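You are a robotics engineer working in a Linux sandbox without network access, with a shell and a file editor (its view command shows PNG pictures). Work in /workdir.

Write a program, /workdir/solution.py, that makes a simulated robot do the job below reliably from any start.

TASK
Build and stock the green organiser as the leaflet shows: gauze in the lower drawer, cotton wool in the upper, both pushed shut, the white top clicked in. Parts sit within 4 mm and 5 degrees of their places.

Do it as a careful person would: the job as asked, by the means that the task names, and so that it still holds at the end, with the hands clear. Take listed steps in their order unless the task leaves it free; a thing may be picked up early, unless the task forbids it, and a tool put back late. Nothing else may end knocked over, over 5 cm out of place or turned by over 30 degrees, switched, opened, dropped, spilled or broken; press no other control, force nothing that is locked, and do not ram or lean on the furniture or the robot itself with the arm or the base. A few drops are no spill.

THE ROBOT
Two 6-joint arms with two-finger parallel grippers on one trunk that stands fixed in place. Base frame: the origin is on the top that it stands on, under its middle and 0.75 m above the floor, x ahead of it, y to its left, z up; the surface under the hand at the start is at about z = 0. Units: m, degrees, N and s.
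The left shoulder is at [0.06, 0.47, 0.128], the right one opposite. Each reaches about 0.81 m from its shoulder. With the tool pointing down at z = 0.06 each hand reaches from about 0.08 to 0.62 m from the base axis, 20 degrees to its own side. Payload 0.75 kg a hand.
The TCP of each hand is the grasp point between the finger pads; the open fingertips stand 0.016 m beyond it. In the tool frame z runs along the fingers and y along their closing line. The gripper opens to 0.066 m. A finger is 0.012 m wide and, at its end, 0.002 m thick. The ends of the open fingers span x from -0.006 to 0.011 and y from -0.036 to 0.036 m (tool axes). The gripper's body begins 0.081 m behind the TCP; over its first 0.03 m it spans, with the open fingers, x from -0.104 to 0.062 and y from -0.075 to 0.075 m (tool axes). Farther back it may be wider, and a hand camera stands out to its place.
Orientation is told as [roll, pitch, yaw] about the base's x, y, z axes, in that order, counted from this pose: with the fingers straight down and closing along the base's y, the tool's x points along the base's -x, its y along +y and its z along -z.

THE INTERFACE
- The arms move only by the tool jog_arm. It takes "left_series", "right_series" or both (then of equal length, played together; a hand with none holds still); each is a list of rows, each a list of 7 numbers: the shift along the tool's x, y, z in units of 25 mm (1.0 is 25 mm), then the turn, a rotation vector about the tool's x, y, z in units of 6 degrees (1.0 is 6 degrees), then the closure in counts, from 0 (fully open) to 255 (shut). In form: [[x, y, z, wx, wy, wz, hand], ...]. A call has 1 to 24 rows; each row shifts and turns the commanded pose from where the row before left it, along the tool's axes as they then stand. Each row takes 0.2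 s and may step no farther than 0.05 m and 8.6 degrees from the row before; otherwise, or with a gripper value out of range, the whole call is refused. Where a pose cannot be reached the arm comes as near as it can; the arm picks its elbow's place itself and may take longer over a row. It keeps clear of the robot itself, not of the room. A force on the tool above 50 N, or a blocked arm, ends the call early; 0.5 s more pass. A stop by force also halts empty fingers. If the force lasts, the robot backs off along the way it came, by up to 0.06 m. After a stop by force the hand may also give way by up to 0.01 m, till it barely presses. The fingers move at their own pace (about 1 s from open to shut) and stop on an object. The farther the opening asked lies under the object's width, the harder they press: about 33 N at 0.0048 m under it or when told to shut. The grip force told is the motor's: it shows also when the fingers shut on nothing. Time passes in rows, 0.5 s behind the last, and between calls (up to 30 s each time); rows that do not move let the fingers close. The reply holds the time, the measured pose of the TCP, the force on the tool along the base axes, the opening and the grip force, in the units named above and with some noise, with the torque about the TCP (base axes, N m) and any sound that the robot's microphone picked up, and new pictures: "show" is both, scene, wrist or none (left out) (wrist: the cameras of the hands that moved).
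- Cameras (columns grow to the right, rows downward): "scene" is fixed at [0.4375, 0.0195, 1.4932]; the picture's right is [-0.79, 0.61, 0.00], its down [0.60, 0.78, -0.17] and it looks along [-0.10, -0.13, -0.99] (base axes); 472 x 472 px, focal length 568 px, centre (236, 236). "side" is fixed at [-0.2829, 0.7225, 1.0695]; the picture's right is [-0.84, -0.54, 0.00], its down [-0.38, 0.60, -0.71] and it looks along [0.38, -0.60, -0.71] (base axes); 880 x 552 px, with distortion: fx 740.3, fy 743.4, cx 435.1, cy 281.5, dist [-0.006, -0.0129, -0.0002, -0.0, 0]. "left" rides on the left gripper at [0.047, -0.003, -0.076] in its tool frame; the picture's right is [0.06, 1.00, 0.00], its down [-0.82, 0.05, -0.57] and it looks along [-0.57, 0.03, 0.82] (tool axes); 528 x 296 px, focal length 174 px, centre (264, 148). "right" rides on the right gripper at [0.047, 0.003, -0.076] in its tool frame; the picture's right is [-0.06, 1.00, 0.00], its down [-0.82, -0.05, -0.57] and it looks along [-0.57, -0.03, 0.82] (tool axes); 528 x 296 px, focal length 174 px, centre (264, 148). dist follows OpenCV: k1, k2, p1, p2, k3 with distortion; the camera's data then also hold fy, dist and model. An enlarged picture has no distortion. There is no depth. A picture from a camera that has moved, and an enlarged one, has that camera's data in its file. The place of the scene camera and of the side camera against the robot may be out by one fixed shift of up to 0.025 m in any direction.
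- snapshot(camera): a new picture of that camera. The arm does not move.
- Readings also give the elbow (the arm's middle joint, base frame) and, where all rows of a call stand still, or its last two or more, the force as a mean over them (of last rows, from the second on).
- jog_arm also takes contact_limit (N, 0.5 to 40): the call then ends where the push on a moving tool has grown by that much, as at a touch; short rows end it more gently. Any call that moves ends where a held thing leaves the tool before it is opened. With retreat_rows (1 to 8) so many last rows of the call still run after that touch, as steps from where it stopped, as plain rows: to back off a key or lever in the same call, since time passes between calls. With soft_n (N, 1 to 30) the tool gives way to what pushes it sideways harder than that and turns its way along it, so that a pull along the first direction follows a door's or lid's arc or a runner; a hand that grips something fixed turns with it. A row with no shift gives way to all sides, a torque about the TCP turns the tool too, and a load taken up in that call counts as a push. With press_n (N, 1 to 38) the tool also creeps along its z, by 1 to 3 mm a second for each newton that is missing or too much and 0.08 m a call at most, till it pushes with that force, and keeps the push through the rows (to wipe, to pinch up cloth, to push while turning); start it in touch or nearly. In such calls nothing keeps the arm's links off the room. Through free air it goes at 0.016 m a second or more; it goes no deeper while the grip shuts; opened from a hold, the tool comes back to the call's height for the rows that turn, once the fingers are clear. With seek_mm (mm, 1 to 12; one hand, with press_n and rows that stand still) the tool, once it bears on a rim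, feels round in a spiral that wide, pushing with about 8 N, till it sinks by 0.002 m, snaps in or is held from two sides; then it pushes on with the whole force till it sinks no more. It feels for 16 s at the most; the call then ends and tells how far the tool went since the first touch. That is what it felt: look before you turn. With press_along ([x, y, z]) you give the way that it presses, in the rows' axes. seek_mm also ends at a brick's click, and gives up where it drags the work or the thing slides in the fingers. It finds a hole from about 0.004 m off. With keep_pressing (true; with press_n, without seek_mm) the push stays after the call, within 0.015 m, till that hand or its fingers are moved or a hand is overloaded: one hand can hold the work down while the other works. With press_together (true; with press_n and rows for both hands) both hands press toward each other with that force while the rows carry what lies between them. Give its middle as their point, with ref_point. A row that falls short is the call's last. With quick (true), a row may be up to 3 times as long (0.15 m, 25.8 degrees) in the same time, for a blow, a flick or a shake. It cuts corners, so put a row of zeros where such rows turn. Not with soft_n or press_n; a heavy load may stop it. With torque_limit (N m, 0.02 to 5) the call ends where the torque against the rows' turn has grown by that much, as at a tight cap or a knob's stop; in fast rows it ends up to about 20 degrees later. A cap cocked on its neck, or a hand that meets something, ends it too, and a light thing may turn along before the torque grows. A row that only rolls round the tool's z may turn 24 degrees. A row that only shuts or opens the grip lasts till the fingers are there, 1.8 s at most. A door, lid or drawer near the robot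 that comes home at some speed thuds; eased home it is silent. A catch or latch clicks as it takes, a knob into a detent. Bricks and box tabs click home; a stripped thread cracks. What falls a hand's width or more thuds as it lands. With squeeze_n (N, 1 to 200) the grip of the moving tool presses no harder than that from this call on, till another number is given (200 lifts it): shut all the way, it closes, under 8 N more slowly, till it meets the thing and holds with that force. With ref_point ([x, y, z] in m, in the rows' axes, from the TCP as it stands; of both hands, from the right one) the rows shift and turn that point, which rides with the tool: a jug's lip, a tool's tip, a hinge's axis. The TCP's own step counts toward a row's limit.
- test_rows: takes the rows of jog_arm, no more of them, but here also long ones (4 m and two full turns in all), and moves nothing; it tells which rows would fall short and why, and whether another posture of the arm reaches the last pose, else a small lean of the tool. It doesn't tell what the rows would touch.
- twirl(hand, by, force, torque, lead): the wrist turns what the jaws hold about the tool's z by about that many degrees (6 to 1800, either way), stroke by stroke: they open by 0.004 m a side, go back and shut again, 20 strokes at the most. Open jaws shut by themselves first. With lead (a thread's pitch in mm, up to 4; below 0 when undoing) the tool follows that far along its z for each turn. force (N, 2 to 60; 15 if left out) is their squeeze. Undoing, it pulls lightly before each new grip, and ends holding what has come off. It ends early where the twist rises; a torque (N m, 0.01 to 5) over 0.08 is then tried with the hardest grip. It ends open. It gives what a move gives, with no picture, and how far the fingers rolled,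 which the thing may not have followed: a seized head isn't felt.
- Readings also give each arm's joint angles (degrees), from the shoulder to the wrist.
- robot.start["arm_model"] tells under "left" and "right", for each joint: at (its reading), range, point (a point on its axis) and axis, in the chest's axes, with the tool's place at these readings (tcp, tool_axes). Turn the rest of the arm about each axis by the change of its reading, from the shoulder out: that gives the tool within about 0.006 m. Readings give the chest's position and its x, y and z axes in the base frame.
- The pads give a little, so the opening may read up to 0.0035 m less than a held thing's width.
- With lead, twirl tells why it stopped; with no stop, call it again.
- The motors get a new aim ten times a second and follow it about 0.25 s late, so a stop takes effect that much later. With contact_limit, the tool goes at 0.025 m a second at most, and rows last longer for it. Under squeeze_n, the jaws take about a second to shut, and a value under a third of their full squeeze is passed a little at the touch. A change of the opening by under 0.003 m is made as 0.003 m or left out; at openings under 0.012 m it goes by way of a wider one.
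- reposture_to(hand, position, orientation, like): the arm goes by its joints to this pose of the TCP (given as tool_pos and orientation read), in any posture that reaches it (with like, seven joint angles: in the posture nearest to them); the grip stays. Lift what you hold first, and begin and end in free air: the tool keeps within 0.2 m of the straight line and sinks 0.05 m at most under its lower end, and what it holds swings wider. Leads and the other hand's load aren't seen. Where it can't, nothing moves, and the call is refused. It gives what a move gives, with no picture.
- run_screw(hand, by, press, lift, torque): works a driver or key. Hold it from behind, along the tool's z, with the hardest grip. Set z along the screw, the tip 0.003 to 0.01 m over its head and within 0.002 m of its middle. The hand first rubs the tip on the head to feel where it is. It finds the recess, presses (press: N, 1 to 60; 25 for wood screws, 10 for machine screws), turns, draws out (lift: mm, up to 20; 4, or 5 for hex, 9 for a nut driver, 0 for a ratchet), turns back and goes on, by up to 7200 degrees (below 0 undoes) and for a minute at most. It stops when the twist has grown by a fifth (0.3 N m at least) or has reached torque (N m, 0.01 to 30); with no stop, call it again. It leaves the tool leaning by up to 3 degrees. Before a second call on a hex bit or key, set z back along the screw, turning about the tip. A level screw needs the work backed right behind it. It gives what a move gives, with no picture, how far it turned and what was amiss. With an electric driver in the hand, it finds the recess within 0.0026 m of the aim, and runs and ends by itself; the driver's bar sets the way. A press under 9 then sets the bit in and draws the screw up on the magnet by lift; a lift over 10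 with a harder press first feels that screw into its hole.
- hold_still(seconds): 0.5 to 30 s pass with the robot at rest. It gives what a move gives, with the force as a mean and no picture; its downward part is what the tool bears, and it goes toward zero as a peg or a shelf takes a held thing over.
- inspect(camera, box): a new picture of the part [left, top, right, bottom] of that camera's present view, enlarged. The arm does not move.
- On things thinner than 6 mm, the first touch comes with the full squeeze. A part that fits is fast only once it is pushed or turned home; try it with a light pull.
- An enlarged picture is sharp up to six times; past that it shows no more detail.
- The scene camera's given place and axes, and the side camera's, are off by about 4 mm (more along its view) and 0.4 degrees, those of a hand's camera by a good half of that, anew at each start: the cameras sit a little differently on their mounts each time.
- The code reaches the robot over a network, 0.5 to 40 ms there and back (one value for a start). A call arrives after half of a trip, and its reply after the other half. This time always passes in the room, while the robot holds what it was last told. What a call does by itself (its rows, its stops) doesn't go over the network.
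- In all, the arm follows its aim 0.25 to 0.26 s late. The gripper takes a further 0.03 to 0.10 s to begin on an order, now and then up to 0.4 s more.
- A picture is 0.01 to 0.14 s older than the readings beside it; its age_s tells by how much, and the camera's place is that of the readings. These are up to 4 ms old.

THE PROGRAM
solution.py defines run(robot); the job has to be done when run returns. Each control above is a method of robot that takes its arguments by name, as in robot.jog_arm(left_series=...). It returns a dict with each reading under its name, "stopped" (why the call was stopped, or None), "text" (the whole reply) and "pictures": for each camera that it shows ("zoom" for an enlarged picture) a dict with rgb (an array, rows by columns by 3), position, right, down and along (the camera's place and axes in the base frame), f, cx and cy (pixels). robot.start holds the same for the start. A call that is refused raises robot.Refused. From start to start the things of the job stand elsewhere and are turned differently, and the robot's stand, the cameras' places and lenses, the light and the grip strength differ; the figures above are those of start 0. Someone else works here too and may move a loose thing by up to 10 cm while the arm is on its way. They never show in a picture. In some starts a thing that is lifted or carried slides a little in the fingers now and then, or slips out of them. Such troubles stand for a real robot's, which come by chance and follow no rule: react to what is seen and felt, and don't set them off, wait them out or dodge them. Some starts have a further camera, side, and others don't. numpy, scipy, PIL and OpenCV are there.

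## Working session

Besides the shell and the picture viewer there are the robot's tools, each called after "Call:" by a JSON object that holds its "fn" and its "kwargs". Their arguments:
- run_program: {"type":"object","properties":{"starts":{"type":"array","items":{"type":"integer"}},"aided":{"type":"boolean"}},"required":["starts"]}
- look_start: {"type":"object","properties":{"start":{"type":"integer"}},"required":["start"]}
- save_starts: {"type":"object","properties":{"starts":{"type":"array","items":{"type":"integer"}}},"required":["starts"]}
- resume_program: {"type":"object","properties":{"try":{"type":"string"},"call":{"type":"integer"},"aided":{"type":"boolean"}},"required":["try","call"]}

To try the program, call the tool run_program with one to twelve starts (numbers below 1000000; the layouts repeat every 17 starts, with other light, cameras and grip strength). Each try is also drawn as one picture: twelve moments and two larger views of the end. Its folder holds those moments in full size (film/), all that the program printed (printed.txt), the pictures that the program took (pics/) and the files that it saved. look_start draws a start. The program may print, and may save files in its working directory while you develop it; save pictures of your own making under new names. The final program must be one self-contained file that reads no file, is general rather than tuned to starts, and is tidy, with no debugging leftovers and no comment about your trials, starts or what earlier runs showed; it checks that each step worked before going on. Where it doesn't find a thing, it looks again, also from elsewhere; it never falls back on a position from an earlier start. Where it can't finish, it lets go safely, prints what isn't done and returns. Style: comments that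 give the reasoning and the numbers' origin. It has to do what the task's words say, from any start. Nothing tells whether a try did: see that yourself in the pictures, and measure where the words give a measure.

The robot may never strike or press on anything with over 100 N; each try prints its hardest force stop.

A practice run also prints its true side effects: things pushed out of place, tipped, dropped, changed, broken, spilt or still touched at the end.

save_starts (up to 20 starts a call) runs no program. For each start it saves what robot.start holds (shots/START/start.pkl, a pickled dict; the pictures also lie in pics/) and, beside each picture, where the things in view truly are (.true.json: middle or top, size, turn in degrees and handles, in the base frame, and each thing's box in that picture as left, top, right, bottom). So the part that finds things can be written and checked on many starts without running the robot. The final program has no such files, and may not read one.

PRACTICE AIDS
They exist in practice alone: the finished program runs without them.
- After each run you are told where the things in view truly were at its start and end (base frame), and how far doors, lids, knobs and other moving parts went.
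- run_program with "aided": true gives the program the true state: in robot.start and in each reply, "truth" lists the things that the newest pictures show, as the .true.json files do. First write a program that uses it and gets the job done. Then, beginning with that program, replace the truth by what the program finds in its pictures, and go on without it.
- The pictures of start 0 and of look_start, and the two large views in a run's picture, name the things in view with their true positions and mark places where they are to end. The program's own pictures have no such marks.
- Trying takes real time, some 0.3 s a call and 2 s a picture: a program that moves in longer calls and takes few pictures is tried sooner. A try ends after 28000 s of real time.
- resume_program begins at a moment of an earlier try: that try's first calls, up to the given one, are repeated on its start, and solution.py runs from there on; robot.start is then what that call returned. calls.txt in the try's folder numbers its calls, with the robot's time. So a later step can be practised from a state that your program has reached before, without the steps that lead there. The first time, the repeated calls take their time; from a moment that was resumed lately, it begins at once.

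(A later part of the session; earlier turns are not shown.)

```bash
cd /workdir && cat src/d_vision.py src/e_body.py src/f_world.py
```

```text
# --------------------------------------------------------------------------------------
# Pictures, and fitting a shape's edges to them
# --------------------------------------------------------------------------------------

class View:
    """A picture with its camera. `camera` is the pose of (right, down, along) in the frame
    in which things are to be measured; `screens` are the bodies that may hide things."""

    def __init__(self, picture, camera=None, screens=()):
        self.rgb = np.asarray(picture["rgb"], np.float32)
        self.f = float(picture["f"])
        self.centre = np.array([picture["cx"], picture["cy"]], float) - 0.5   # to pixel indices
        self.size = np.array(self.rgb.shape[1::-1])
        self.camera = given_camera(picture) if camera is None else camera
        self.screens = list(screens)
        self.smooth = cv2.GaussianBlur(self.rgb, (0, 0), 0.6)

    def pixels(self, points):
        local = apply(inverse(self.camera), points)
        depth = local[..., 2:]
        return np.where(depth > 0.01, local[..., :2] / np.maximum(depth, 0.01) * self.f + self.centre, -1e4)

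    def rays(self, pixels):
        flat = (np.asarray(pixels, float) - self.centre) / self.f
        return np.concatenate([flat, np.ones_like(flat[..., :1])], -1) @ self.camera[:3, :3].T

    def at_height(self, pixels, z):
        rays = self.rays(pixels)
        return self.camera[:3, 3] + rays * (z - self.camera[2, 3]) / rays[..., 2:]

    def shows(self, points, border=3):
        pixels = self.pixels(points)
        shown = ((pixels >= border) & (pixels < self.size - 1 - border)).all(-1)
        for body in self.screens:
            back = inverse(body.pose)
            shown[shown] = ~body.solids.cut(apply(back, self.camera[:3, 3]), apply(back, points[shown]), body.berth)
        return shown

    def but(self, **changes):
        other = copy.copy(self)
        other.__dict__.update(changes)
        return other

    def shrunk(self, factor):
        rgb = cv2.resize(self.rgb, None, fx=1 / factor, fy=1 / factor, interpolation=cv2.INTER_AREA)
        return self.but(rgb=rgb, smooth=cv2.GaussianBlur(rgb, (0, 0), 0.6), size=np.array(rgb.shape[1::-1]),
                        f=self.f / factor, centre=(self.centre + 0.5) / factor - 0.5)

    def without(self, *bodies):
        return self.but(screens=[body for body in self.screens if body not in bodies])

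    def edges(self, shape, T, scale):
        """The shape's edge points in view: their indices, pixels and normals in the picture."""
        index = shape.edges_seen(apply(inverse(T), self.camera[:3, 3]) / scale)
        index = index[self.shows(apply(T, shape.points[index] * scale))]
        points = apply(T, shape.points[index] * scale)
        pixels = self.pixels(points)
        tangents = self.pixels(points + MM * shape.along[index] @ T[:3, :3].T) - pixels
        return index, pixels, unit(tangents)[:, ::-1] * (1, -1)

    def skin(self, shape, T, scale):
        """Each of the shape's colours that is in view, with the pixels at which it should show."""
        index = shape.skin_seen(apply(inverse(T), self.camera[:3, 3]) / scale)
        index = index[self.shows(apply(T, shape.skin[index] * scale))]
        pixels, colours = self.pixels(apply(T, shape.skin[index] * scale)), shape.colours[index]
        return [(name, pixels[colours == name]) for name in np.unique(colours) if name != "any"]


def given_camera(picture):
    u, _, vt = np.linalg.svd(np.array([picture["right"], picture["down"], picture["along"]], float).T)
    return pose(picture["position"], u @ vt)


def sample(image, pixels):
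    """The image between its pixels, at an array of (column, row)."""
    flat = pixels.reshape(-1, 2).astype(np.float32)
    padded = np.resize(flat, (-(-len(flat) // 1000), 1000, 2))   # remap limits a map's sides
    values = cv2.remap(image, padded, None, cv2.INTER_LINEAR, borderMode=cv2.BORDER_REPLICATE)
    return values.reshape(-1, *image.shape[2:])[:len(flat)].reshape(*pixels.shape[:-1], *image.shape[2:])


def colour_maps(view):
    """How well each pixel fits each colour that the models name, from 0 to 1."""
    def ramp(values, no, yes):
        return np.clip((values - no) / (yes - no), 0, 1)

    log = np.log(view.smooth + 5)
    light = log.mean(-1)
    tint = log - light[..., None]
    chroma = np.abs(tint).max(-1)
    cast = np.median(tint[chroma <= max(0.15, np.percentile(chroma, 20))], axis=0)   # most of the room is grey
    red, green, blue = np.moveaxis(tint - cast, -1, 0)
    green, warm, light = green - (red + blue) / 2, red - blue, light - np.percentile(light, 97)
    grey, blue = ramp(green, 0.14, 0.07) * ramp(abs(warm - 0.03), 0.3, 0.14), ramp(warm + green.clip(0), -0.2, -0.45)
    white = grey * ramp(light, -1.15, -0.75)
    return {"green": ramp(green, 0.08, 0.17), "knob": ramp(green, 0.06, 0.15), "white": white,
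            "bright": grey * ramp(light, -0.45, -0.2), "black": ramp(light, -0.6, -1.0), "wood": ramp(warm, 0.15, 0.33),
            "brown": ramp(warm, 0.05, 0.2) * ramp(light, -0.6, -0.95),
            "label": np.maximum(white, blue) * ndimage.maximum_filter(ndimage.uniform_filter(blue, 4), 31)}


def edge_motion(view, shape, T, scale, index, pixels, normals):
    """The edge points' weights, and how each moves across its edge with the shape's shift, turn and growth."""
    local = shape.points[index] * scale
    points = apply(T, local)
    eye_frame = apply(inverse(view.camera), points)
    pull = np.c_[normals, -(normals * eye_frame[:, :2]).sum(1) / eye_frame[:, 2]] * view.f / eye_frame[:, 2:]
    pull = pull @ view.camera[:3, :3].T @ T[:3, :3]
    # Points that crowd together in the picture tell no more than a few would.
    apart = np.linalg.norm(view.pixels(points + 3 * MM * shape.along[index] @ T[:3, :3].T) - pixels, axis=1)
    return shape.weight[index] * np.minimum(apart / 4, 1), np.c_[pull, np.cross(local, pull), (local * pull).sum(1)]


def edge_offers(view, shape, T, scale, reach):
    """Across each visible edge point of the shape, the picture's strongest edges within `reach` px:
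    their offsets (px) and merits (0 to 1), followed by what edge_motion gives."""
    index, pixels, normals = view.edges(shape, T, scale)
    if len(index) < 3:
        return None
    offsets = np.arange(-reach - 1, reach + 1.01, 0.5)
    lengthwise = normals[:, None, None, ::-1] * (-1, 1) * np.array([-2, -1, 0, 1, 2])[:, None]
    spots = pixels[:, None, None] + normals[:, None, None] * offsets[:, None, None] + lengthwise
    profile = sample(view.smooth, spots).mean(2)
    slope = profile[:, 2:] - profile[:, :-2]
    shade = slope.mean(-1)
    strength = np.sqrt(shade ** 2 + 2 * ((slope - shade[..., None]) ** 2).sum(-1))
    before, here, after = strength[:, :-2], strength[:, 1:-1], strength[:, 2:]
    place = offsets[2:-2] + 0.25 * (after - before) / np.maximum(2 * here - before - after, 1e-6)
    contrast = here / (profile[:, 2:-2].mean(-1) + 20)
    merit = np.where((here >= before) & (here > after), contrast ** 2 / (contrast ** 2 + 0.03 ** 2), 0)
    merit *= np.sqrt(here / (here.max(1, keepdims=True) + 1e-6))

    points = apply(T, shape.points[index] * scale)
    lighter = ((view.pixels(points + MM * shape.lighter[index] @ T[:3, :3].T) - pixels) * normals).sum(1)
    merit *= np.where(shade[:, 1:-1] * np.sign(lighter)[:, None] < -0.7 * here, 0.35, 1)
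    best = np.argsort(-merit, axis=1)[:, :4]
    return (np.take_along_axis(place, best, 1), np.take_along_axis(merit, best, 1),
            *edge_motion(view, shape, T, scale, index, pixels, normals))


def doubt(shifts, turns, growth=1e-6, about=(0, 0, 0)):
    """Covariance of a pose and scale: shifts in mm, turns in degrees about a point of the shape."""
    spread = np.diag(np.r_[np.broadcast_to(shifts, 3) * MM, np.broadcast_to(turns, 3) * DEG, growth])
    spread[:3, 3:6] = np.cross(about, spread[3:6, 3:6]).T
    return spread @ spread.T


CHANCE = 0.3             # the share of a shape's edges that a wrong pose finds in a busy picture


@dataclass
class Fit:
    pose: np.ndarray
    scale: float
    match: float = 0.0            # share of the expected edges that the pictures show
    support: float = 0.0          # weighted number of edge points found
    covariance: np.ndarray = None
    evidence: float = 0.0         # support beyond what chance gives, less a price for straying from the belief


def fit_edges(view, shape, guess, scale, covariance, reach=6, start=None, seeds=24):
    """Refines a pose, believed to be `guess` with that covariance, till the edges meet the picture's.

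    Thin walls give double edges and so false minima; several seeds are annealed side by side.
    """
    fit = Fit(guess if start is None else start, scale, covariance=covariance)
    random = np.random.default_rng(0)
    # Neighbouring points err alike, so their pull is reckoned as that of points 1.5 px in doubt.
    stiffness = inverse(covariance) * 1.5 ** 2
    for span, count in ((reach, seeds), (max(3, reach / 2), seeds // 2 + 1), (2, 1)):
        offers = edge_offers(view, shape, fit.pose, fit.scale, span)
        if offers is None:
            return Fit(guess, scale, covariance=covariance)
        place, merit, weight, motion = offers
        drift = np.r_[numbers(inverse(guess) @ fit.pose), fit.scale / scale - 1]
        seed_spread = inverse((motion.T * weight) @ motion / weight.sum() * 16 / span ** 2 + stiffness / 2)
        steps = random.standard_normal((count, 7)) @ np.linalg.cholesky((seed_spread + seed_spread.T) / 2).T
        steps[0] = 0
        for blur in np.geomspace(span / 2.5, 0.6, 8):
            miss = place - (steps @ motion.T)[..., None]
            share = merit * np.exp(-0.5 * np.minimum((miss / blur) ** 2, 60))
            met = share.max(-1) @ weight
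            share *= (weight / (share.sum(-1) + 0.15))[..., None]
            normal = (motion.T * share.sum(-1)[:, None]) @ motion + stiffness
            pull = (share * miss).sum(-1) @ motion - (drift + steps) @ stiffness
            steps += np.linalg.solve(normal, pull[..., None])[..., 0]
        evidence = met - CHANCE * weight.sum() - 0.3 * np.einsum("si,ij,sj->s", drift + steps, stiffness, drift + steps)
        best = np.argmax(evidence)
        fit = Fit(fit.pose @ small(steps[best]), fit.scale * (1 + steps[best, 6]), met[best] / weight.sum(),
                  met[best], inverse(normal[best]) * 1.5 ** 2, evidence[best])
    return fit


def edge_maps(view, blur):
    """How near each pixel lies to an edge of each of eight directions, less the clutter there."""
    log = np.log(view.smooth + 20)   # makes edges equally strong in dim and in bright light
    dx, dy = (cv2.Sobel(log, cv2.CV_32F, *order, scale=1 / 8) for order in ((1, 0), (0, 1)))
    xx, yy, xy = ((a * b).mean(-1) for a, b in ((dx, dx), (dy, dy), (dx, dy)))
    angle = 0.5 * np.arctan2(2 * xy, xx - yy)
    merit = (xx + yy) / (xx + yy + 0.04 ** 2)
    maps = np.dstack([cv2.GaussianBlur(merit * np.cos(angle - k * math.pi / 8) ** 16, (0, 0), blur) for k in range(8)])
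    return (maps - 0.7 * maps.mean(-1, keepdims=True)) * max(blur, 1)


def direction_of(normals):
    return np.round(np.arctan2(normals[..., 1], normals[..., 0]) * 8 / math.pi).astype(int) % 8


def search_edges(view, shape, variants, scale, reach, depths, keep=4):
    """Poses that are worth refining: the outline of each variant of the pose, at several
    relative distances, is slid over the picture by up to `reach` px."""
    pad = reach + 60
    maps = np.pad(edge_maps(view, 1.6), ((pad, pad), (pad, pad), (0, 0)))
    steps = np.arange(-reach, reach + 1, 2)
    slides = ((steps[:, None] * maps.shape[1] + steps) * 8).ravel()
    typical = variants[len(variants) // 2]
    index = view.edges(shape, typical, scale)[0]
    index = index[shape.weight[index] > 0.5]
    if len(index) < 8:
        return []
    index = index[np.linspace(0, len(index) - 1, min(len(index), 400)).astype(int)]
    middle, eye = apply(typical, shape.points[index].mean(0) * scale), view.camera[:3, 3]
    found = []
    for variant, depth in itertools.product(variants, depths):
        T = pose((middle - eye) * (depth - 1)) @ variant
        points = apply(T, shape.points[index] * scale)
        pixels = view.pixels(points)
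        tangents = view.pixels(points + MM * shape.along[index] @ T[:3, :3].T) - pixels
        columns, rows = (np.clip(pixels.round(), -59, view.size + 58).astype(int) + pad).T
        cells = (rows * maps.shape[1] + columns) * 8 + direction_of(tangents[:, ::-1] * (1, -1))
        score = maps.ravel()[slides[:, None] + cells].mean(1).reshape(len(steps), -1)
        peaks = np.argwhere((score == ndimage.maximum_filter(score, 3)) & (score >= 0.85 * score.max()))
        found += [(score[r, c], T, np.array([steps[c], steps[r]])) for r, c in peaks]
    chosen = []
    for _, T, slide in sorted(found, key=lambda item: -item[0]):
        if len(chosen) < keep and all(norm(slide - other) > 4 for _, other in chosen):
            chosen.append((T, slide))
    poses = []
    for T, slide in chosen:
        old, new = unit(view.rays([view.pixels(middle), view.pixels(middle) + slide]))
        poses.append(pose(eye, rot(np.cross(old, new))) @ pose(-eye) @ T)
    return poses


def locate(view, thing, covariance, reach=0, variants=None, depths=(1,)):
    """Fits a thing near where it is believed to be; with `reach` (px) its outline is searched for first."""
    view = view.without(thing)
    stray = thing.shape.roughness * view.f / norm(thing.centre - view.camera[:3, 3])
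    if stray > 1:
        view, reach = view.shrunk(stray), round(reach / stray)
    starts = [thing.pose]
    if reach:
        starts += search_edges(view, thing.shape, variants or [thing.pose], thing.scale, reach, depths)
    fits = [fit_edges(view, thing.shape, thing.pose, thing.scale, covariance, 6, start) for start in starts]
    best = max(fits, key=lambda fit: fit.evidence)
    return fit_edges(view, thing.shape, thing.pose, thing.scale, covariance, 4, best.pose)


# --------------------------------------------------------------------------------------
# The robot's body. Joints: waist, shoulder, elbow, forearm roll, wrist pitch, wrist spin.
# --------------------------------------------------------------------------------------

def hinge(axis, angles, offset=(0, 0, 0)):
    """Poses shifted by `offset` and then turned about y or z by each of the angles."""
    i, j = {"y": (2, 0), "z": (0, 1)}[axis]
    T = np.tile(pose(offset), (*np.shape(angles), 1, 1))
    T[..., i, i] = T[..., j, j] = np.cos(angles)
    T[..., j, i] = np.sin(angles)
    T[..., i, j] = -T[..., j, i]
    return T


class Chain:
    """An arm's kinematics, with the lengths taken from the robot's own description.
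    Its methods work on single poses and on arrays of them."""

    def __init__(self, model, chest):
        points = np.array(model["point"])
        self.shoulder = points[1] + chest
        upper = points[3] - points[1]
        ahead = np.cross(model["axis"][1], EZ)
        self.upper = norm(upper)
        self.crank = math.atan2(upper @ ahead, upper[2]) - model["at"][1] * DEG   # the upper arm is L-shaped
        self.fore = norm(points[5] - points[3])
        self.hand = norm(model["tcp"] - points[5])

    def frames(self, q):
        """Poses of the upper arm, the forearm and the tool; z runs along each."""
        q = np.moveaxis(np.asarray(q, float), -1, 0)
        upper = hinge("z", q[0], self.shoulder) @ hinge("y", q[1])
        fore = upper @ hinge("y", q[2], self.upper * np.array([math.sin(self.crank), 0, math.cos(self.crank)]))
        tool = fore @ hinge("z", q[3], self.fore * EZ) @ hinge("y", q[4]) @ hinge("z", q[5], self.hand * EZ)
        return upper, fore, tool

    def tool(self, q):
        return self.frames(q)[2]

    def joints(self, T):
        """The elbow-up solution for a tool pose. Out of reach, the elbow comes out straight."""
        x, y, z = np.moveaxis(T[..., :3, 3] - self.hand * T[..., :3, 2] - self.shoulder, -1, 0)
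        out = np.hypot(x, y)
        cosine = (out ** 2 + z ** 2 - self.upper ** 2 - self.fore ** 2) / (2 * self.upper * self.fore)
        bend = np.arccos(np.clip(cosine, -1, 1))
        lean = np.arctan2(out, z) - np.arctan2(self.fore * np.sin(bend), self.upper + self.fore * np.cos(bend))
        waist = np.arctan2(y, x)
        rest = np.swapaxes(hinge("z", waist) @ hinge("y", lean + bend), -1, -2) @ T
        return np.stack([waist, lean - self.crank, bend + self.crank, np.arctan2(rest[..., 1, 2], rest[..., 0, 2]),
                         np.arccos(np.clip(rest[..., 2, 2], -1, 1)), np.arctan2(rest[..., 2, 1], -rest[..., 2, 0])], -1)

    def eased(self, T):
        """The pose, leaned about the TCP by up to 8 degrees if that is needed to keep the elbow bent."""
        wrist = T[:3, 3] - self.hand * T[:3, 2] - self.shoulder
        excess = norm(wrist) - 0.975 * (self.upper + self.fore)
        if excess < 0:
            return T
        axis = np.cross(T[:3, 2], unit(wrist))
        return pose(T[:3, 3], rot(unit(axis) * min(excess / self.hand / norm(axis), 8 * DEG)) @ T[:3, :3])


# The links as solids (mm, in the frames that Chain.frames gives), measured from enlarged pictures.
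# The bulge at the elbow was measured by touch; it takes more room than pictures show.
UPPER_ARM = solids_mm(box((-20, 20), (-52, 52), (-20, 60)), box((-10, 10), (-20, 20), (60, 300)), box((28, 72), (-48, 48), (280, 320)),
                      np.vstack([ring(r, side * y, 12) for r, y in ((39, 43), (29, 65), (9, 76)) for side in (-1, 1)])[:, [0, 2, 1]] + (28, 0, 300))
FOREARM = solids_mm(box((-18, 18), (-55, 55), (-15, 50)), box((-12, 12), (-22, 22), (50, 200)),
                    np.vstack([ring(47, 200, 8), ring(47, 255, 8)]), np.vstack([ring(35, 255, 8), ring(35, 320, 8)]))
OUTRIGGER = solids_mm(box((-118, -62), (-27, 27), (-145, -95)), box((-62, -42), (-27, 27), (-140, -118)))
PALM = solids_mm(box((-38, 20), (-76, 76), (-108, -78)), box((20, 62), (-14, 14), (-104, -72)),
                 box((-42, 20), (-25, 25), (-135, -108)), box((-30, 30), (-25, 25), (-215, -135)))
PEDESTAL = solids_mm(np.vstack([ring(105, -140, 8), ring(105, -50, 8)]), np.vstack([ring(65, -50, 8), ring(65, 25, 8)]))
MAST = solids_mm(np.vstack([ring(58, -10, 12), ring(58, 60, 12), ring(45, 125, 12) - (8, 0, 0)]),
                 np.vstack([ring(35, 125, 8) - (14, 0, 0), ring(35, 580, 8) - (170, 0, 0)]))
TIP = 16 * MM            # the fingertips stand this far beyond the TCP


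@lru_cache(maxsize=None)
def fingers(opening_mm):
    blade = np.vstack([box((-6, 6), (0, 2.4), (TIP / MM,)), box((-22, 22), (0, 24), (-40,))])
    root = np.array([(x, y, z) for x, z in ((22, -40), (33, -56), (33, -62), (25, -85), (-38, -85), (-22, -40)) for y in (0, 24)])
    return solids_mm(*[(part + (0, opening_mm / 2, 0)) * (1, side, 1) for part in (blade, root) for side in (-1, 1)])


# Postures that are used, in degrees: a little inside the joints' ranges, and away from where a small step of
# the tool takes a large one of the joints. That is the straight elbow, the straight wrist and the wrist
# above the shoulder, which is told by a seventh number: the shoulder's angle plus half the elbow's.
LOWEST, HIGHEST = np.array([[-170, -95, 32, -168, 14, -168, 14], [170, 67, 165, 168, 123, 168, 180]]) * DEG
EASE = np.array([20, 12, 35, 40, 30, 25, 10]) * DEG


def strain(q):
    """0 for easy postures, rising toward the ends of the ranges, infinite beyond them."""
    q = np.concatenate([q, q[..., 1:2] + q[..., 2:3] / 2], -1)
    room = np.minimum(q - LOWEST, HIGHEST - q) / EASE
    return np.where(room.min(-1) < 0, np.inf, (np.clip(1 - room, 0, 1) ** 2).sum(-1))


def sweep(a, b):
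    """About how far the parts of the arm travel between two postures (m)."""
    return np.linalg.norm((np.asarray(a) - b) * (0.55, 0.55, 0.4, 0.22, 0.22, 0.12), axis=-1)


# --------------------------------------------------------------------------------------
# What stands around the arms
# --------------------------------------------------------------------------------------

@dataclass(eq=False)
class Body:
    solids: Solids
    pose: np.ndarray
    berth: float = 0.0            # extra room that it gets because its place is in doubt


class Thing(Body):
    """A part of the kit, where it was last seen."""

    def __init__(self, name, shape, T, scale, berth=0.0):
        self.name, self.shape, self.berth = name, shape, berth
        self.resize(T, scale)

    def resize(self, T, scale):
        self.solids, self.pose, self.scale = Solids([corners * scale for corners in self.shape.corner_sets]), T, scale

    @property
    def corners(self):
        return apply(self.pose, self.solids.bounds)

    @property
    def centre(self):
        return apply(self.pose, self.solids.middle)

    def placed(self, T):
        other = copy.copy(self)
        other.pose = T
        return other

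    def yawed(self, limit, step):
        return swivelled(self.pose, self.centre, EZ, range(-limit, limit + 1, step))

    def at(self, x=0.0, y=0.0, z=0.0):
        """A shift given in the model's mm."""
        return pose(np.array([x, y, z]) * MM * self.scale)


def meet(a, b, room=4 * MM):
    """Do two bodies come nearer than that?"""
    return a.solids.gaps(b.solids, (inverse(a.pose) @ b.pose)[None], room)[0] < room


# The workplace (mm). Its frame lies on the table under the shelf's near front corner, x along the shelf.
SHELF = box((-6, 492), (-168, 0), (369, 390))
MAT = box((17, 576), (204, 1027), (-0.5, 0))
SAMPLE = [box((415, 575), (425, 677), (0, 45)), box((415, 575), (581, 677), (45, 110))]   # a finished organiser
WORKPLACE = Shape([SHELF, MAT, *SAMPLE], lambda x, y, z: "black" if z < 1 else "any", spacing=8)
FURNITURE = [solids_mm(SHELF, box((30, 492), (-168, -90), (390, 520)), box((50, 492), (-90, -15), (390, 440))),
             solids_mm(box((405, 576), (415, 690), (0, 120))),                      # the sample
             solids_mm(box((-300, 620), (-200, -168), (0, 700))), solids_mm(box((576, 620), (-200, 1200), (0, 700)))]
FURNITURE += [solids_mm([(x + d, y, z) for d in (-10, 10) for y, z in ((-168, 227), (-150, 227), (-168, 369), (-30, 369))])
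              for x in (66, 397)]                                                   # the shelf's brackets
LEAFLET = Shape([[(x + d, y, z) for y in (-209, 209) for x, z in ((0, 0), (149, 261)) for d in (0, 3)]], "white", spacing=8)
TABLE = solids_mm(box((-600, 1200), (-1200, 1200), (-200, 0)))
CLUTTER = 135 * MM       # no part of the kit is taller, even standing on a board
ANYWHERE = solids_mm(box((180, 800), (-600, 600), (0, 121)), box((0, 180), (-340, 340), (0, 121)))   # where parts may stand
WORK_AREA = (-0.03, 0.68), (-0.65, 0.62)
```

```bash
cd /workdir && cat src/g_arm.py src/h_bench.py
```

```text
# --------------------------------------------------------------------------------------
# Moving an arm. Postures and poses are the true ones, that is, the readings plus the joints' offsets.
# --------------------------------------------------------------------------------------

ROW_TIME, MAX_ROWS = 0.2, 23   # a call's 24th row is kept for settling
ROW_UNITS = np.repeat([25 * MM, 6 * DEG], 3)
FULL_OPENING = 66 * MM
EMPTY = 0.7 * MM         # the thinnest wall reads more than twice this in the grip
FRICTION = np.array([0.12, 0.62, 0.45, 0.03, 0.2, 0.2]) * DEG   # how far each joint trails its aim
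STIFFNESS = np.array([43, 265, 227, 78, 37, 10])                # N m per radian by which a joint is held off its aim
SCATTER = 0.12 * DEG     # a joint sticks and slips, so each of its moves ends about this far off
FREE = 14 * MM           # room kept on the way through open air


@dataclass
class Hand:
    opening: float = FULL_OPENING
    load: Thing = None
    grip: np.ndarray = None       # the load's pose in the tool frame


class Arm:
    def __init__(self, bench, name):
        self.bench, self.name = bench, name
        start = bench.robot.start
        self.chain = Chain(start["arm_model"][name], np.array(start["chest position"]))
        self.hand, self.closure = Hand(), 0
        self.offsets = np.zeros(6)
        self.take_readings(start)
        self.given_mount = inverse(self.read_tool) @ given_camera(start["pictures"][name])
        self.mount = self.given_mount
        self.berth = 15 * MM      # till the offsets are known
        self.forget_command()

    def take_readings(self, reply):
        roll, pitch, yaw = np.radians(reply[self.name + "_orientation"])
        self.read_tool = pose(reply[self.name + "_tool_pos"], rot(EZ * yaw) @ rot(EY * pitch) @ rot(EX * roll)) @ DOWN
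        self.hand.opening = max(reply[self.name + "_gripper_width"], 0.0)
        load = self.hand.load
        if load and self.hand.opening < EMPTY:
            self.hand.load = None
            self.bench.lose(load)
        elif load:
            load.pose = self.tool @ self.hand.grip

    def forget_command(self):
        """At the start and after a stop, the robot's aim is about where the tool is."""
        self.command, self.droop = self.read_tool, np.zeros(6)

    @property
    def joints(self):
        return self.chain.joints(self.read_tool) + self.offsets

    @property
    def tool(self):
        return self.chain.tool(self.joints)

    @property
    def other(self):
        return next(arm for arm in self.bench.arms if arm is not self)

    def strain(self, q):
        return strain(q - self.offsets)

    # ---- room

    def parts(self, postures, hand):
        upper, fore, tool = self.chain.frames(np.atleast_2d(postures))
        parts = [(UPPER_ARM, upper), (FOREARM, fore), (OUTRIGGER, tool), (PALM, tool), (fingers(round(hand.opening / MM)), tool)]
        return parts + ([(hand.load.solids, tool @ hand.grip)] if hand.load else [])

    def bodies(self, postures=None, hand=None, berth=0.0):
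        parts = self.parts(self.joints if postures is None else postures, hand or Hand(self.hand.opening))
        return [Body(solids, T, berth + self.berth) for solids, poses in parts for T in poses]

    def obstacles(self):
        return self.bench.bodies() + self.other.bodies(berth=6 * MM)

    def clearance(self, postures, hand, obstacles, enough=FREE):
        """For each posture, the least room around the arm and its load, up to `enough`."""
        parts = self.parts(postures, hand)
        least = FOREARM.gaps(OUTRIGGER, inverse(parts[1][1]) @ parts[2][1], 1 * MM) + enough - 1 * MM
        for body in obstacles:
            if body is not hand.load:
                back, berth = inverse(body.pose), math.hypot(body.berth, self.berth)
                for solids, poses in parts[1:] if body.solids is PEDESTAL else parts:
                    least = np.minimum(least, body.solids.gaps(solids, back @ poses, enough + berth) - berth)
        return least

    def is_free(self, postures, obstacles, hand=None):
        return self.clearance(postures, hand or self.hand, obstacles) > FREE - 0.1 * MM

    # ---- rows

    def jog(self, rows, **options):
        reply = self.bench.call("jog_arm", **{self.name + "_series": rows}, **options)
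        if reply["stopped"]:
            self.forget_command()
        return reply

    def follow(self, postures, in_air=True, may_stop=True):
        """One row for each posture and one to settle. Each joint's aim leads it by its friction and droop."""
        start, here, side, rows = self.joints, self.joints, np.zeros(6), []
        trust = np.where(np.abs(postures[-1] - here) > 4 * DEG, 0.7, 0.3)
        for q in (*postures, postures[-1]):
            moves = np.abs(q - here) > 0.04 * DEG
            here, side = np.where(moves, q, here), np.where(moves, np.sign(q - here), side)
            aim = self.chain.tool(here - self.offsets + self.droop + side * FRICTION)
            step = numbers(inverse(self.command) @ aim)
            step /= max(1, norm(step[:3]) / (49 * MM), norm(step[3:]) / (8.4 * DEG))   # the longest row allowed
            rows.append([*map(float, step / ROW_UNITS), self.closure])
            self.command = self.command @ small(step)
        reply = self.jog(rows)
        if reply["stopped"] and may_stop:
            self.back_off([start, *postures])
            raise Setback(f"the {self.name} arm was {reply['stopped']}")
        if in_air:
            self.droop += trust * np.abs(side) * np.clip(here - self.joints, -1.5 * DEG, 1.5 * DEG)
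        return reply

    def back_off(self, postures):
        """Goes back the way it came, and from now on keeps farther from the furniture that was near."""
        here = self.joints
        for body in self.bench.fixtures[1:]:
            body.berth += 5 * MM * (not self.is_free(here, [body])[0])
        self.follow(postures[max(sweep(postures, here).argmin() - 1, 0)::-1], in_air=False, may_stop=False)

    def swing(self, goal):
        """Straight through joint space, easing in and out."""
        start = self.joints
        tools = self.chain.tool(np.linspace(start, goal, 11))
        pace = np.max([np.divide(gap(a, b), (34 * MM, 6 * DEG)) for a, b in zip(tools, tools[1:])]) * 10
        calls = math.ceil(pace / (MAX_ROWS - 3) + 1e-9)
        for end in np.linspace(start, goal, calls + 1)[1:]:
            rows = np.arange(math.ceil(pace / calls) + 2)
            speed = np.minimum(np.minimum(rows + 1, rows[::-1] + 1), 3)
            self.follow(self.joints + np.outer(np.cumsum(speed) / speed.sum(), end - self.joints))

    def line(self, start, goal, step, turn_step=4 * DEG):
        distance, angle = gap(start, goal)
        count = max(1, math.ceil(max(distance / step, angle / turn_step)))
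        return self.chain.joints(np.array([between(start, goal, (k + 1) / count) for k in range(count)]))

    def glide(self, *goals, speed=0.06, in_air=True):
        """The tool goes along straight lines."""
        postures = np.vstack([self.line(a, b, speed * ROW_TIME) for a, b in zip((self.tool, *goals), goals)])
        for part in np.array_split(postures, math.ceil(len(postures) / MAX_ROWS)):
            self.follow(part, in_air)

    def steer(self, goal, points, gauge):
        """Corrects till the points (tool frame) are where the goal has them, by as few joints as will do.
        The gauge is a matrix that turns a miss into parts of what is allowed."""
        def misses(q):
            return ((apply(goal, points) - apply(self.chain.tool(q), points)) @ gauge).ravel()

        for _ in range(5):
            here, miss = self.joints, misses(self.joints)
            if np.abs(miss).max() < 1:
                return
            if sweep(here, self.chain.joints(goal)) > 12 * MM:
                self.glide(goal)
                continue
            rates = np.transpose([(miss - misses(here + 1e-4 * axis)) / 1e-4 for axis in np.eye(6)])
            choices = []
            for used in itertools.product((1, 0), repeat=6):
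                change = np.linalg.lstsq(rates * used, miss, rcond=1e-3)[0]
                choices.append((norm(miss - rates @ change) ** 2 + norm(rates * used * SCATTER) ** 2, change))
            change = min(choices, key=lambda choice: choice[0])[1]
            if not change.any():
                return
            self.follow([here + change])

    def press(self, force):
        """Leans the fingertips on what they touch and eases off again. Each joint's aim is moved by just
        what gives its share of the force, so that nothing is pushed sideways."""
        here = self.joints
        tips = apply_each(self.chain.tool(here + 1e-4 * np.eye(6)), TIP * EZ[None])[:, 0]
        torques = (tips - apply(self.tool, TIP * EZ)) @ force / 1e-4
        return self.follow(here + np.outer(np.r_[0.1:1:8j, 1, 1, 1:0:5j], torques / STIFFNESS), in_air=False)

    @contextmanager
    def venture(self):
        """Whatever is done within, a setback brings the tool straight back to where it is now."""
        start = self.tool
        try:
            yield
        except Setback:
            self.glide(start, speed=0.03, in_air=False)
            raise

    def set_opening(self, opening, **options):
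        closure = round(255 * (1 - min(opening / FULL_OPENING, 1)))
        if closure != self.closure:
            self.closure = closure
            self.jog([[0.0] * 6 + [closure]], **options)

    # ---- routes

    def stations(self, count):
        """Random easy postures with the hand above the clutter."""
        random = self.bench.random
        places = random.uniform((-0.1, -0.5, CLUTTER + 0.04), (0.5, 0.75, 0.38), (count, 3))
        q = self.chain.joints(np.array([pose(p, rot(np.r_[random.normal(0, 0.35, 2), 0]) @ rot(EZ * random.uniform(-4, 4))) @ DOWN
                                        for p in places]))
        return q[self.strain(q) < 1]

    def route(self, goal):
        """Postures to swing through; if it can, it leads over the clutter, which may have been moved."""
        start, obstacles, random = self.joints, self.obstacles(), self.bench.random
        ends = list(zip((start, goal), self.clearance([start, goal], self.hand, obstacles).clip((-np.inf, 0))))
        growth = 0.06

        def roomy(q):   # near a tight end, less room will do
            need = np.min([room - 1.5 * MM + growth * sweep(q, end) for end, room in ends], 0).clip(max=FREE - 0.1 * MM)
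            return self.clearance(q, self.hand, obstacles) >= need

        def passes(a, b):
            q = np.linspace(a, b, 3 + int(sweep(a, b) / (12 * MM)))
            return all(roomy(q[k::3]).all() for k in range(3))

        def raised(q):
            lowest = min(apply(poses[0], solids.corners)[:, 2].min() for solids, poses in self.parts(q, self.hand)[2:])
            for rise in np.arange(self.bench.table + CLUTTER + FREE - lowest, 10 * MM, -30 * MM):
                higher = self.chain.joints(shift(z=rise) @ self.chain.tool(q))
                if self.strain(higher) < np.inf and passes(q, higher):
                    return [q, higher]
            return [q]

        if sweep(start, goal) < 0.1 and passes(start, goal):
            return [goal]
        out, home = raised(start), raised(goal)
        if passes(out[-1], home[-1]):
            return out[1:] + home[::-1]

        # Two trees of routes grow from the ends, till one station is reached from both.
        trees = [[out, out[:1]], [home, home[:1]]]
        for growth in (0.06, 0.06, 0.02, 0.01, 0.0):
            tips = np.array([routes[k][-1] for routes in trees for k in random.integers(len(routes), size=60)])
            nudges = np.array([pose(step) for step in random.normal(0, 0.06, (len(tips), 3))])
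            stations = np.vstack([self.stations(300), self.chain.joints(nudges @ self.chain.tool(tips)),
                                  random.normal(np.vstack([tips, np.linspace(out[-1], home[-1], 80)]), 14 * DEG)])
            stations = stations[self.strain(stations) < np.inf]
            for station in sorted(stations[roomy(stations)], key=lambda q: sweep(q, out[-1]) + sweep(q, home[-1])):
                reached = []
                for routes in trees:
                    nearest = sorted(routes, key=lambda route: sweep(route[-1], station) + 0.03 * len(route))[:2]
                    longer = list(itertools.islice((route + [station] for route in nearest if passes(route[-1], station)), 1))
                    routes += longer
                    reached += longer
                if len(reached) == 2:
                    rest, short = reached[0][1:] + reached[1][-2::-1], [start]
                    while rest:
                        k = next((k for k in range(len(rest) - 1, 0, -1) if passes(short[-1], rest[k])), 0)
                        short, rest = short + [rest[k]], rest[k + 1:]
                    return short[1:]
        raise Setback(f"no free way for the {self.name} arm")

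    def travel(self, goal):
        if sweep(goal, self.joints) > 2 * MM:
            for q in self.route(goal):
                self.swing(q)

    def travel_to_any(self, postures, reserved=()):
        """Goes to the first of the postures that is free, also of the reserved bodies, and within reach."""
        obstacles = self.obstacles() + list(reserved)
        free = (q for q in postures if self.strain(q) < np.inf and self.is_free(q, obstacles)[0])
        for q in itertools.islice(free, 3):
            try:
                return self.travel(q)
            except Setback:
                continue
        raise Setback(f"no free place for the {self.name} arm")

    def give_way(self, reserved):
        """Leaves the reserved bodies' space, if it can with 50 mm to spare."""
        if not self.is_free(self.joints, reserved)[0]:
            stations = self.stations(800)
            room = self.clearance(stations, self.hand, reserved, 50 * MM)
            self.travel_to_any(stations[np.argsort(sweep(stations, self.joints) - 10 * room)], reserved)

    def viewpoints(self, target, distances, slants, count=800):
        """Postures that put the target into the upper half of the picture, which the fingers leave clear."""
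        random = self.bench.random
        tools = [pose(target) @ turn(EZ, random.uniform(-math.pi, math.pi)) @ turn(EY, random.uniform(*slants) * DEG)
                 @ shift(z=random.uniform(*distances)) @ DOWN @ turn(EZ, random.uniform(-math.pi, math.pi))
                 @ turn(EX, -18 * DEG) @ inverse(self.mount) for _ in range(count)]
        q = self.chain.joints(np.array(tools))
        return q[self.strain(q) < 1]


# --------------------------------------------------------------------------------------
# The robot, its cameras and what it knows of the bench
# --------------------------------------------------------------------------------------

class Bench:
    def __init__(self, robot):
        self.robot = robot
        self.random = np.random.default_rng(0)
        self.arms = [Arm(self, "left"), Arm(self, "right")]
        self.lenses = {name: View(robot.start["pictures"][name]) for name in ("scene", "left", "right")}
        self.things, self.fixtures, self.boards = [], [], []
        self.unseen = [Body(ANYWHERE, pose())]   # space in which things may stand that are not yet found
        self.fitted = []          # the things that sit in the shell
        self.lost = []            # the things whose place is not known
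        self.shell, self.table = Thing("shell", SHELL, pose(), 1.08), 0.0

    @property
    def loose(self):
        return [thing for thing in self.things if thing is not self.shell and thing not in self.fitted]

    def holds(self, thing):
        return any(arm.hand.load is thing for arm in self.arms)

    def free_arm(self, point):
        return min(self.arms, key=lambda arm: (bool(arm.hand.load), norm(arm.chain.shoulder - point)))

    def lose(self, thing):
        if thing in self.things and not self.holds(thing):
            self.things.remove(thing)
            self.lost.append(thing)

    def move_shell(self, T):
        motion = T @ inverse(self.shell.pose)
        for thing in (self.shell, *self.fitted):
            thing.pose = motion @ thing.pose

    def call(self, control, **arguments):
        reply = getattr(self.robot, control)(**arguments)
        for arm in self.arms:
            arm.take_readings(reply)
        return reply

    def furnish(self, workplace, leaflet):
        self.fixtures = [Body(TABLE, shift(z=self.table)), Body(MAST, pose(), 5 * MM), leaflet]
        self.fixtures += [Body(PEDESTAL, pose(arm.chain.shoulder)) for arm in self.arms]
        self.fixtures += [Body(solids, workplace, leaflet.berth) for solids in FURNITURE]

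    def bodies(self, but=None):
        return [body for body in self.fixtures + self.boards + self.unseen + self.things if body is not but]

    def screens(self, eye=None):
        """What may hide things from an arm's camera, or else from the scene camera."""
        arms = [arm.bodies(berth=3 * MM) for arm in self.arms if arm is not eye]
        own = [Body(fingers(round(eye.hand.opening / MM)), eye.tool, 1 * MM + eye.berth / 5)] if eye else []
        return self.things + [Body(body.solids, body.pose) for body in self.fixtures[1:]] + sum(arms, own)

    def look(self, eye, points=None, margin=0.0):
        """A view from an arm's camera or the scene camera, enlarged to show the points with a margin."""
        name = eye.name if eye else "scene"
        lens = self.lenses[name].but(camera=eye.tool @ eye.mount) if eye else self.lenses[name]
        low, high = np.zeros(2), lens.size
        if points is not None:
            spread = np.concatenate([points + margin * way for way in np.vstack([np.eye(3), -np.eye(3)])])
            pixels = lens.pixels(spread).clip(0, lens.size)
            span = lens.size * max(1 / 6, *(np.ptp(pixels, axis=0) / lens.size))   # sharp up to six times
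            low = ((pixels.min(0) + pixels.max(0) - span) / 2).clip(0, lens.size - span)
            high = low + span
        picture = self.robot.inspect(camera=name, box=[round(float(v)) for v in (*low, *high)])["pictures"]["zoom"]
        if eye:
            eye.read_tool = given_camera(picture) @ inverse(eye.given_mount)   # finer than the readings
        return View(picture, eye.tool @ eye.mount if eye else lens.camera, self.screens(eye))


def adjust(bench, sightings):
    """Finds the joints' offsets, the cameras' mounts and the shell's pose and size that explain all
    sightings of the shell, each given as (arm, joint readings, camera, fit). Returns their misfits."""
    shell = bench.shell

    def unpack(x):
        return (shell.pose @ level(*x[:4]), shell.scale * (1 + x[4]),
                {arm: (v[:6], arm.given_mount @ small(v[6:])) for arm, v in zip(bench.arms, x[5:].reshape(2, 12))})

    # Beyond the fit's own doubt, the arms' bending is left unexplained, most of it up and down.
    weights = [inverse(np.linalg.cholesky((fit.covariance + doubt((0.5, 0.5, 1.2), 0.12))[:6, :6])) for *_, fit in sightings]
    spread = np.r_[0.05, 0.05, 0.05, 0.2, 0.03, np.tile(np.repeat([2 * DEG, 2 * DEG, 3 * MM, 0.4 * DEG], 3), 2)]

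    def residuals(x):
        T, scale, arms = unpack(x)
        rows = []
        for (arm, readings, camera, fit), weight in zip(sightings, weights):
            offsets, mount = arms[arm]
            seen = scaled(inverse(camera) @ fit.pose, scale / fit.scale)   # one picture cannot tell size from distance
            rows.append(weight @ numbers(inverse(arm.chain.tool(readings + offsets) @ mount @ seen) @ T))
        return np.concatenate(rows + [x / spread])

    result = least_squares(residuals, np.zeros(len(spread)), x_scale=spread, loss="soft_l1", f_scale=3.0)
    T, scale, arms = unpack(result.x)
    shell.resize(T, scale)
    bench.table = T[2, 3]
    for arm, (offsets, mount) in arms.items():
        arm.offsets, arm.mount = offsets, mount
    return np.abs(result.fun[:6 * len(sightings)]).reshape(-1, 6).max(1)


def calibrate(bench):
    """Each arm looks at the shell from postures that differ as much as they can."""
    shell, sightings = bench.shell, []
    for arm in bench.arms:
        postures = arm.viewpoints(shell.centre, (0.2, 0.32), (0, 42), 1500)
        postures = postures[arm.is_free(postures, bench.bodies())]
        chosen = sorted(postures, key=lambda q: sweep(q, arm.joints))[:1]
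        while len(chosen) < min(7, len(postures)):
            chosen.append(max(postures, key=lambda q: min(norm((q - c) / postures.std(0)) for c in chosen)))
        arm.other.give_way(arm.bodies([arm.joints, *chosen], berth=6 * MM))
        while chosen:
            chosen.sort(key=lambda q: -sweep(q, arm.joints))
            with suppress(Setback):
                arm.travel(chosen.pop())
                known = sum(sighting[0] is arm for sighting in sightings)
                view = bench.look(arm, shell.corners, 10 * MM if known > 1 else 40 * MM)
                fit = locate(view, shell, doubt(20, 5), 60, shell.yawed(5, 5), (0.92, 0.96, 1, 1.04, 1.08))
                if fit.match > 0.45:
                    sightings.append((arm, arm.joints - arm.offsets, view.camera, fit))
                    adjust(bench, sightings)
    if sightings:
        sightings = list(itertools.compress(sightings, adjust(bench, sightings) < 8))
    if any(sum(sighting[0] is arm for sighting in sightings) < 5 for arm in bench.arms):
        raise Setback("too few views of the shell agree")
    adjust(bench, sightings)
    for arm in bench.arms:
        arm.berth = 0.0
```

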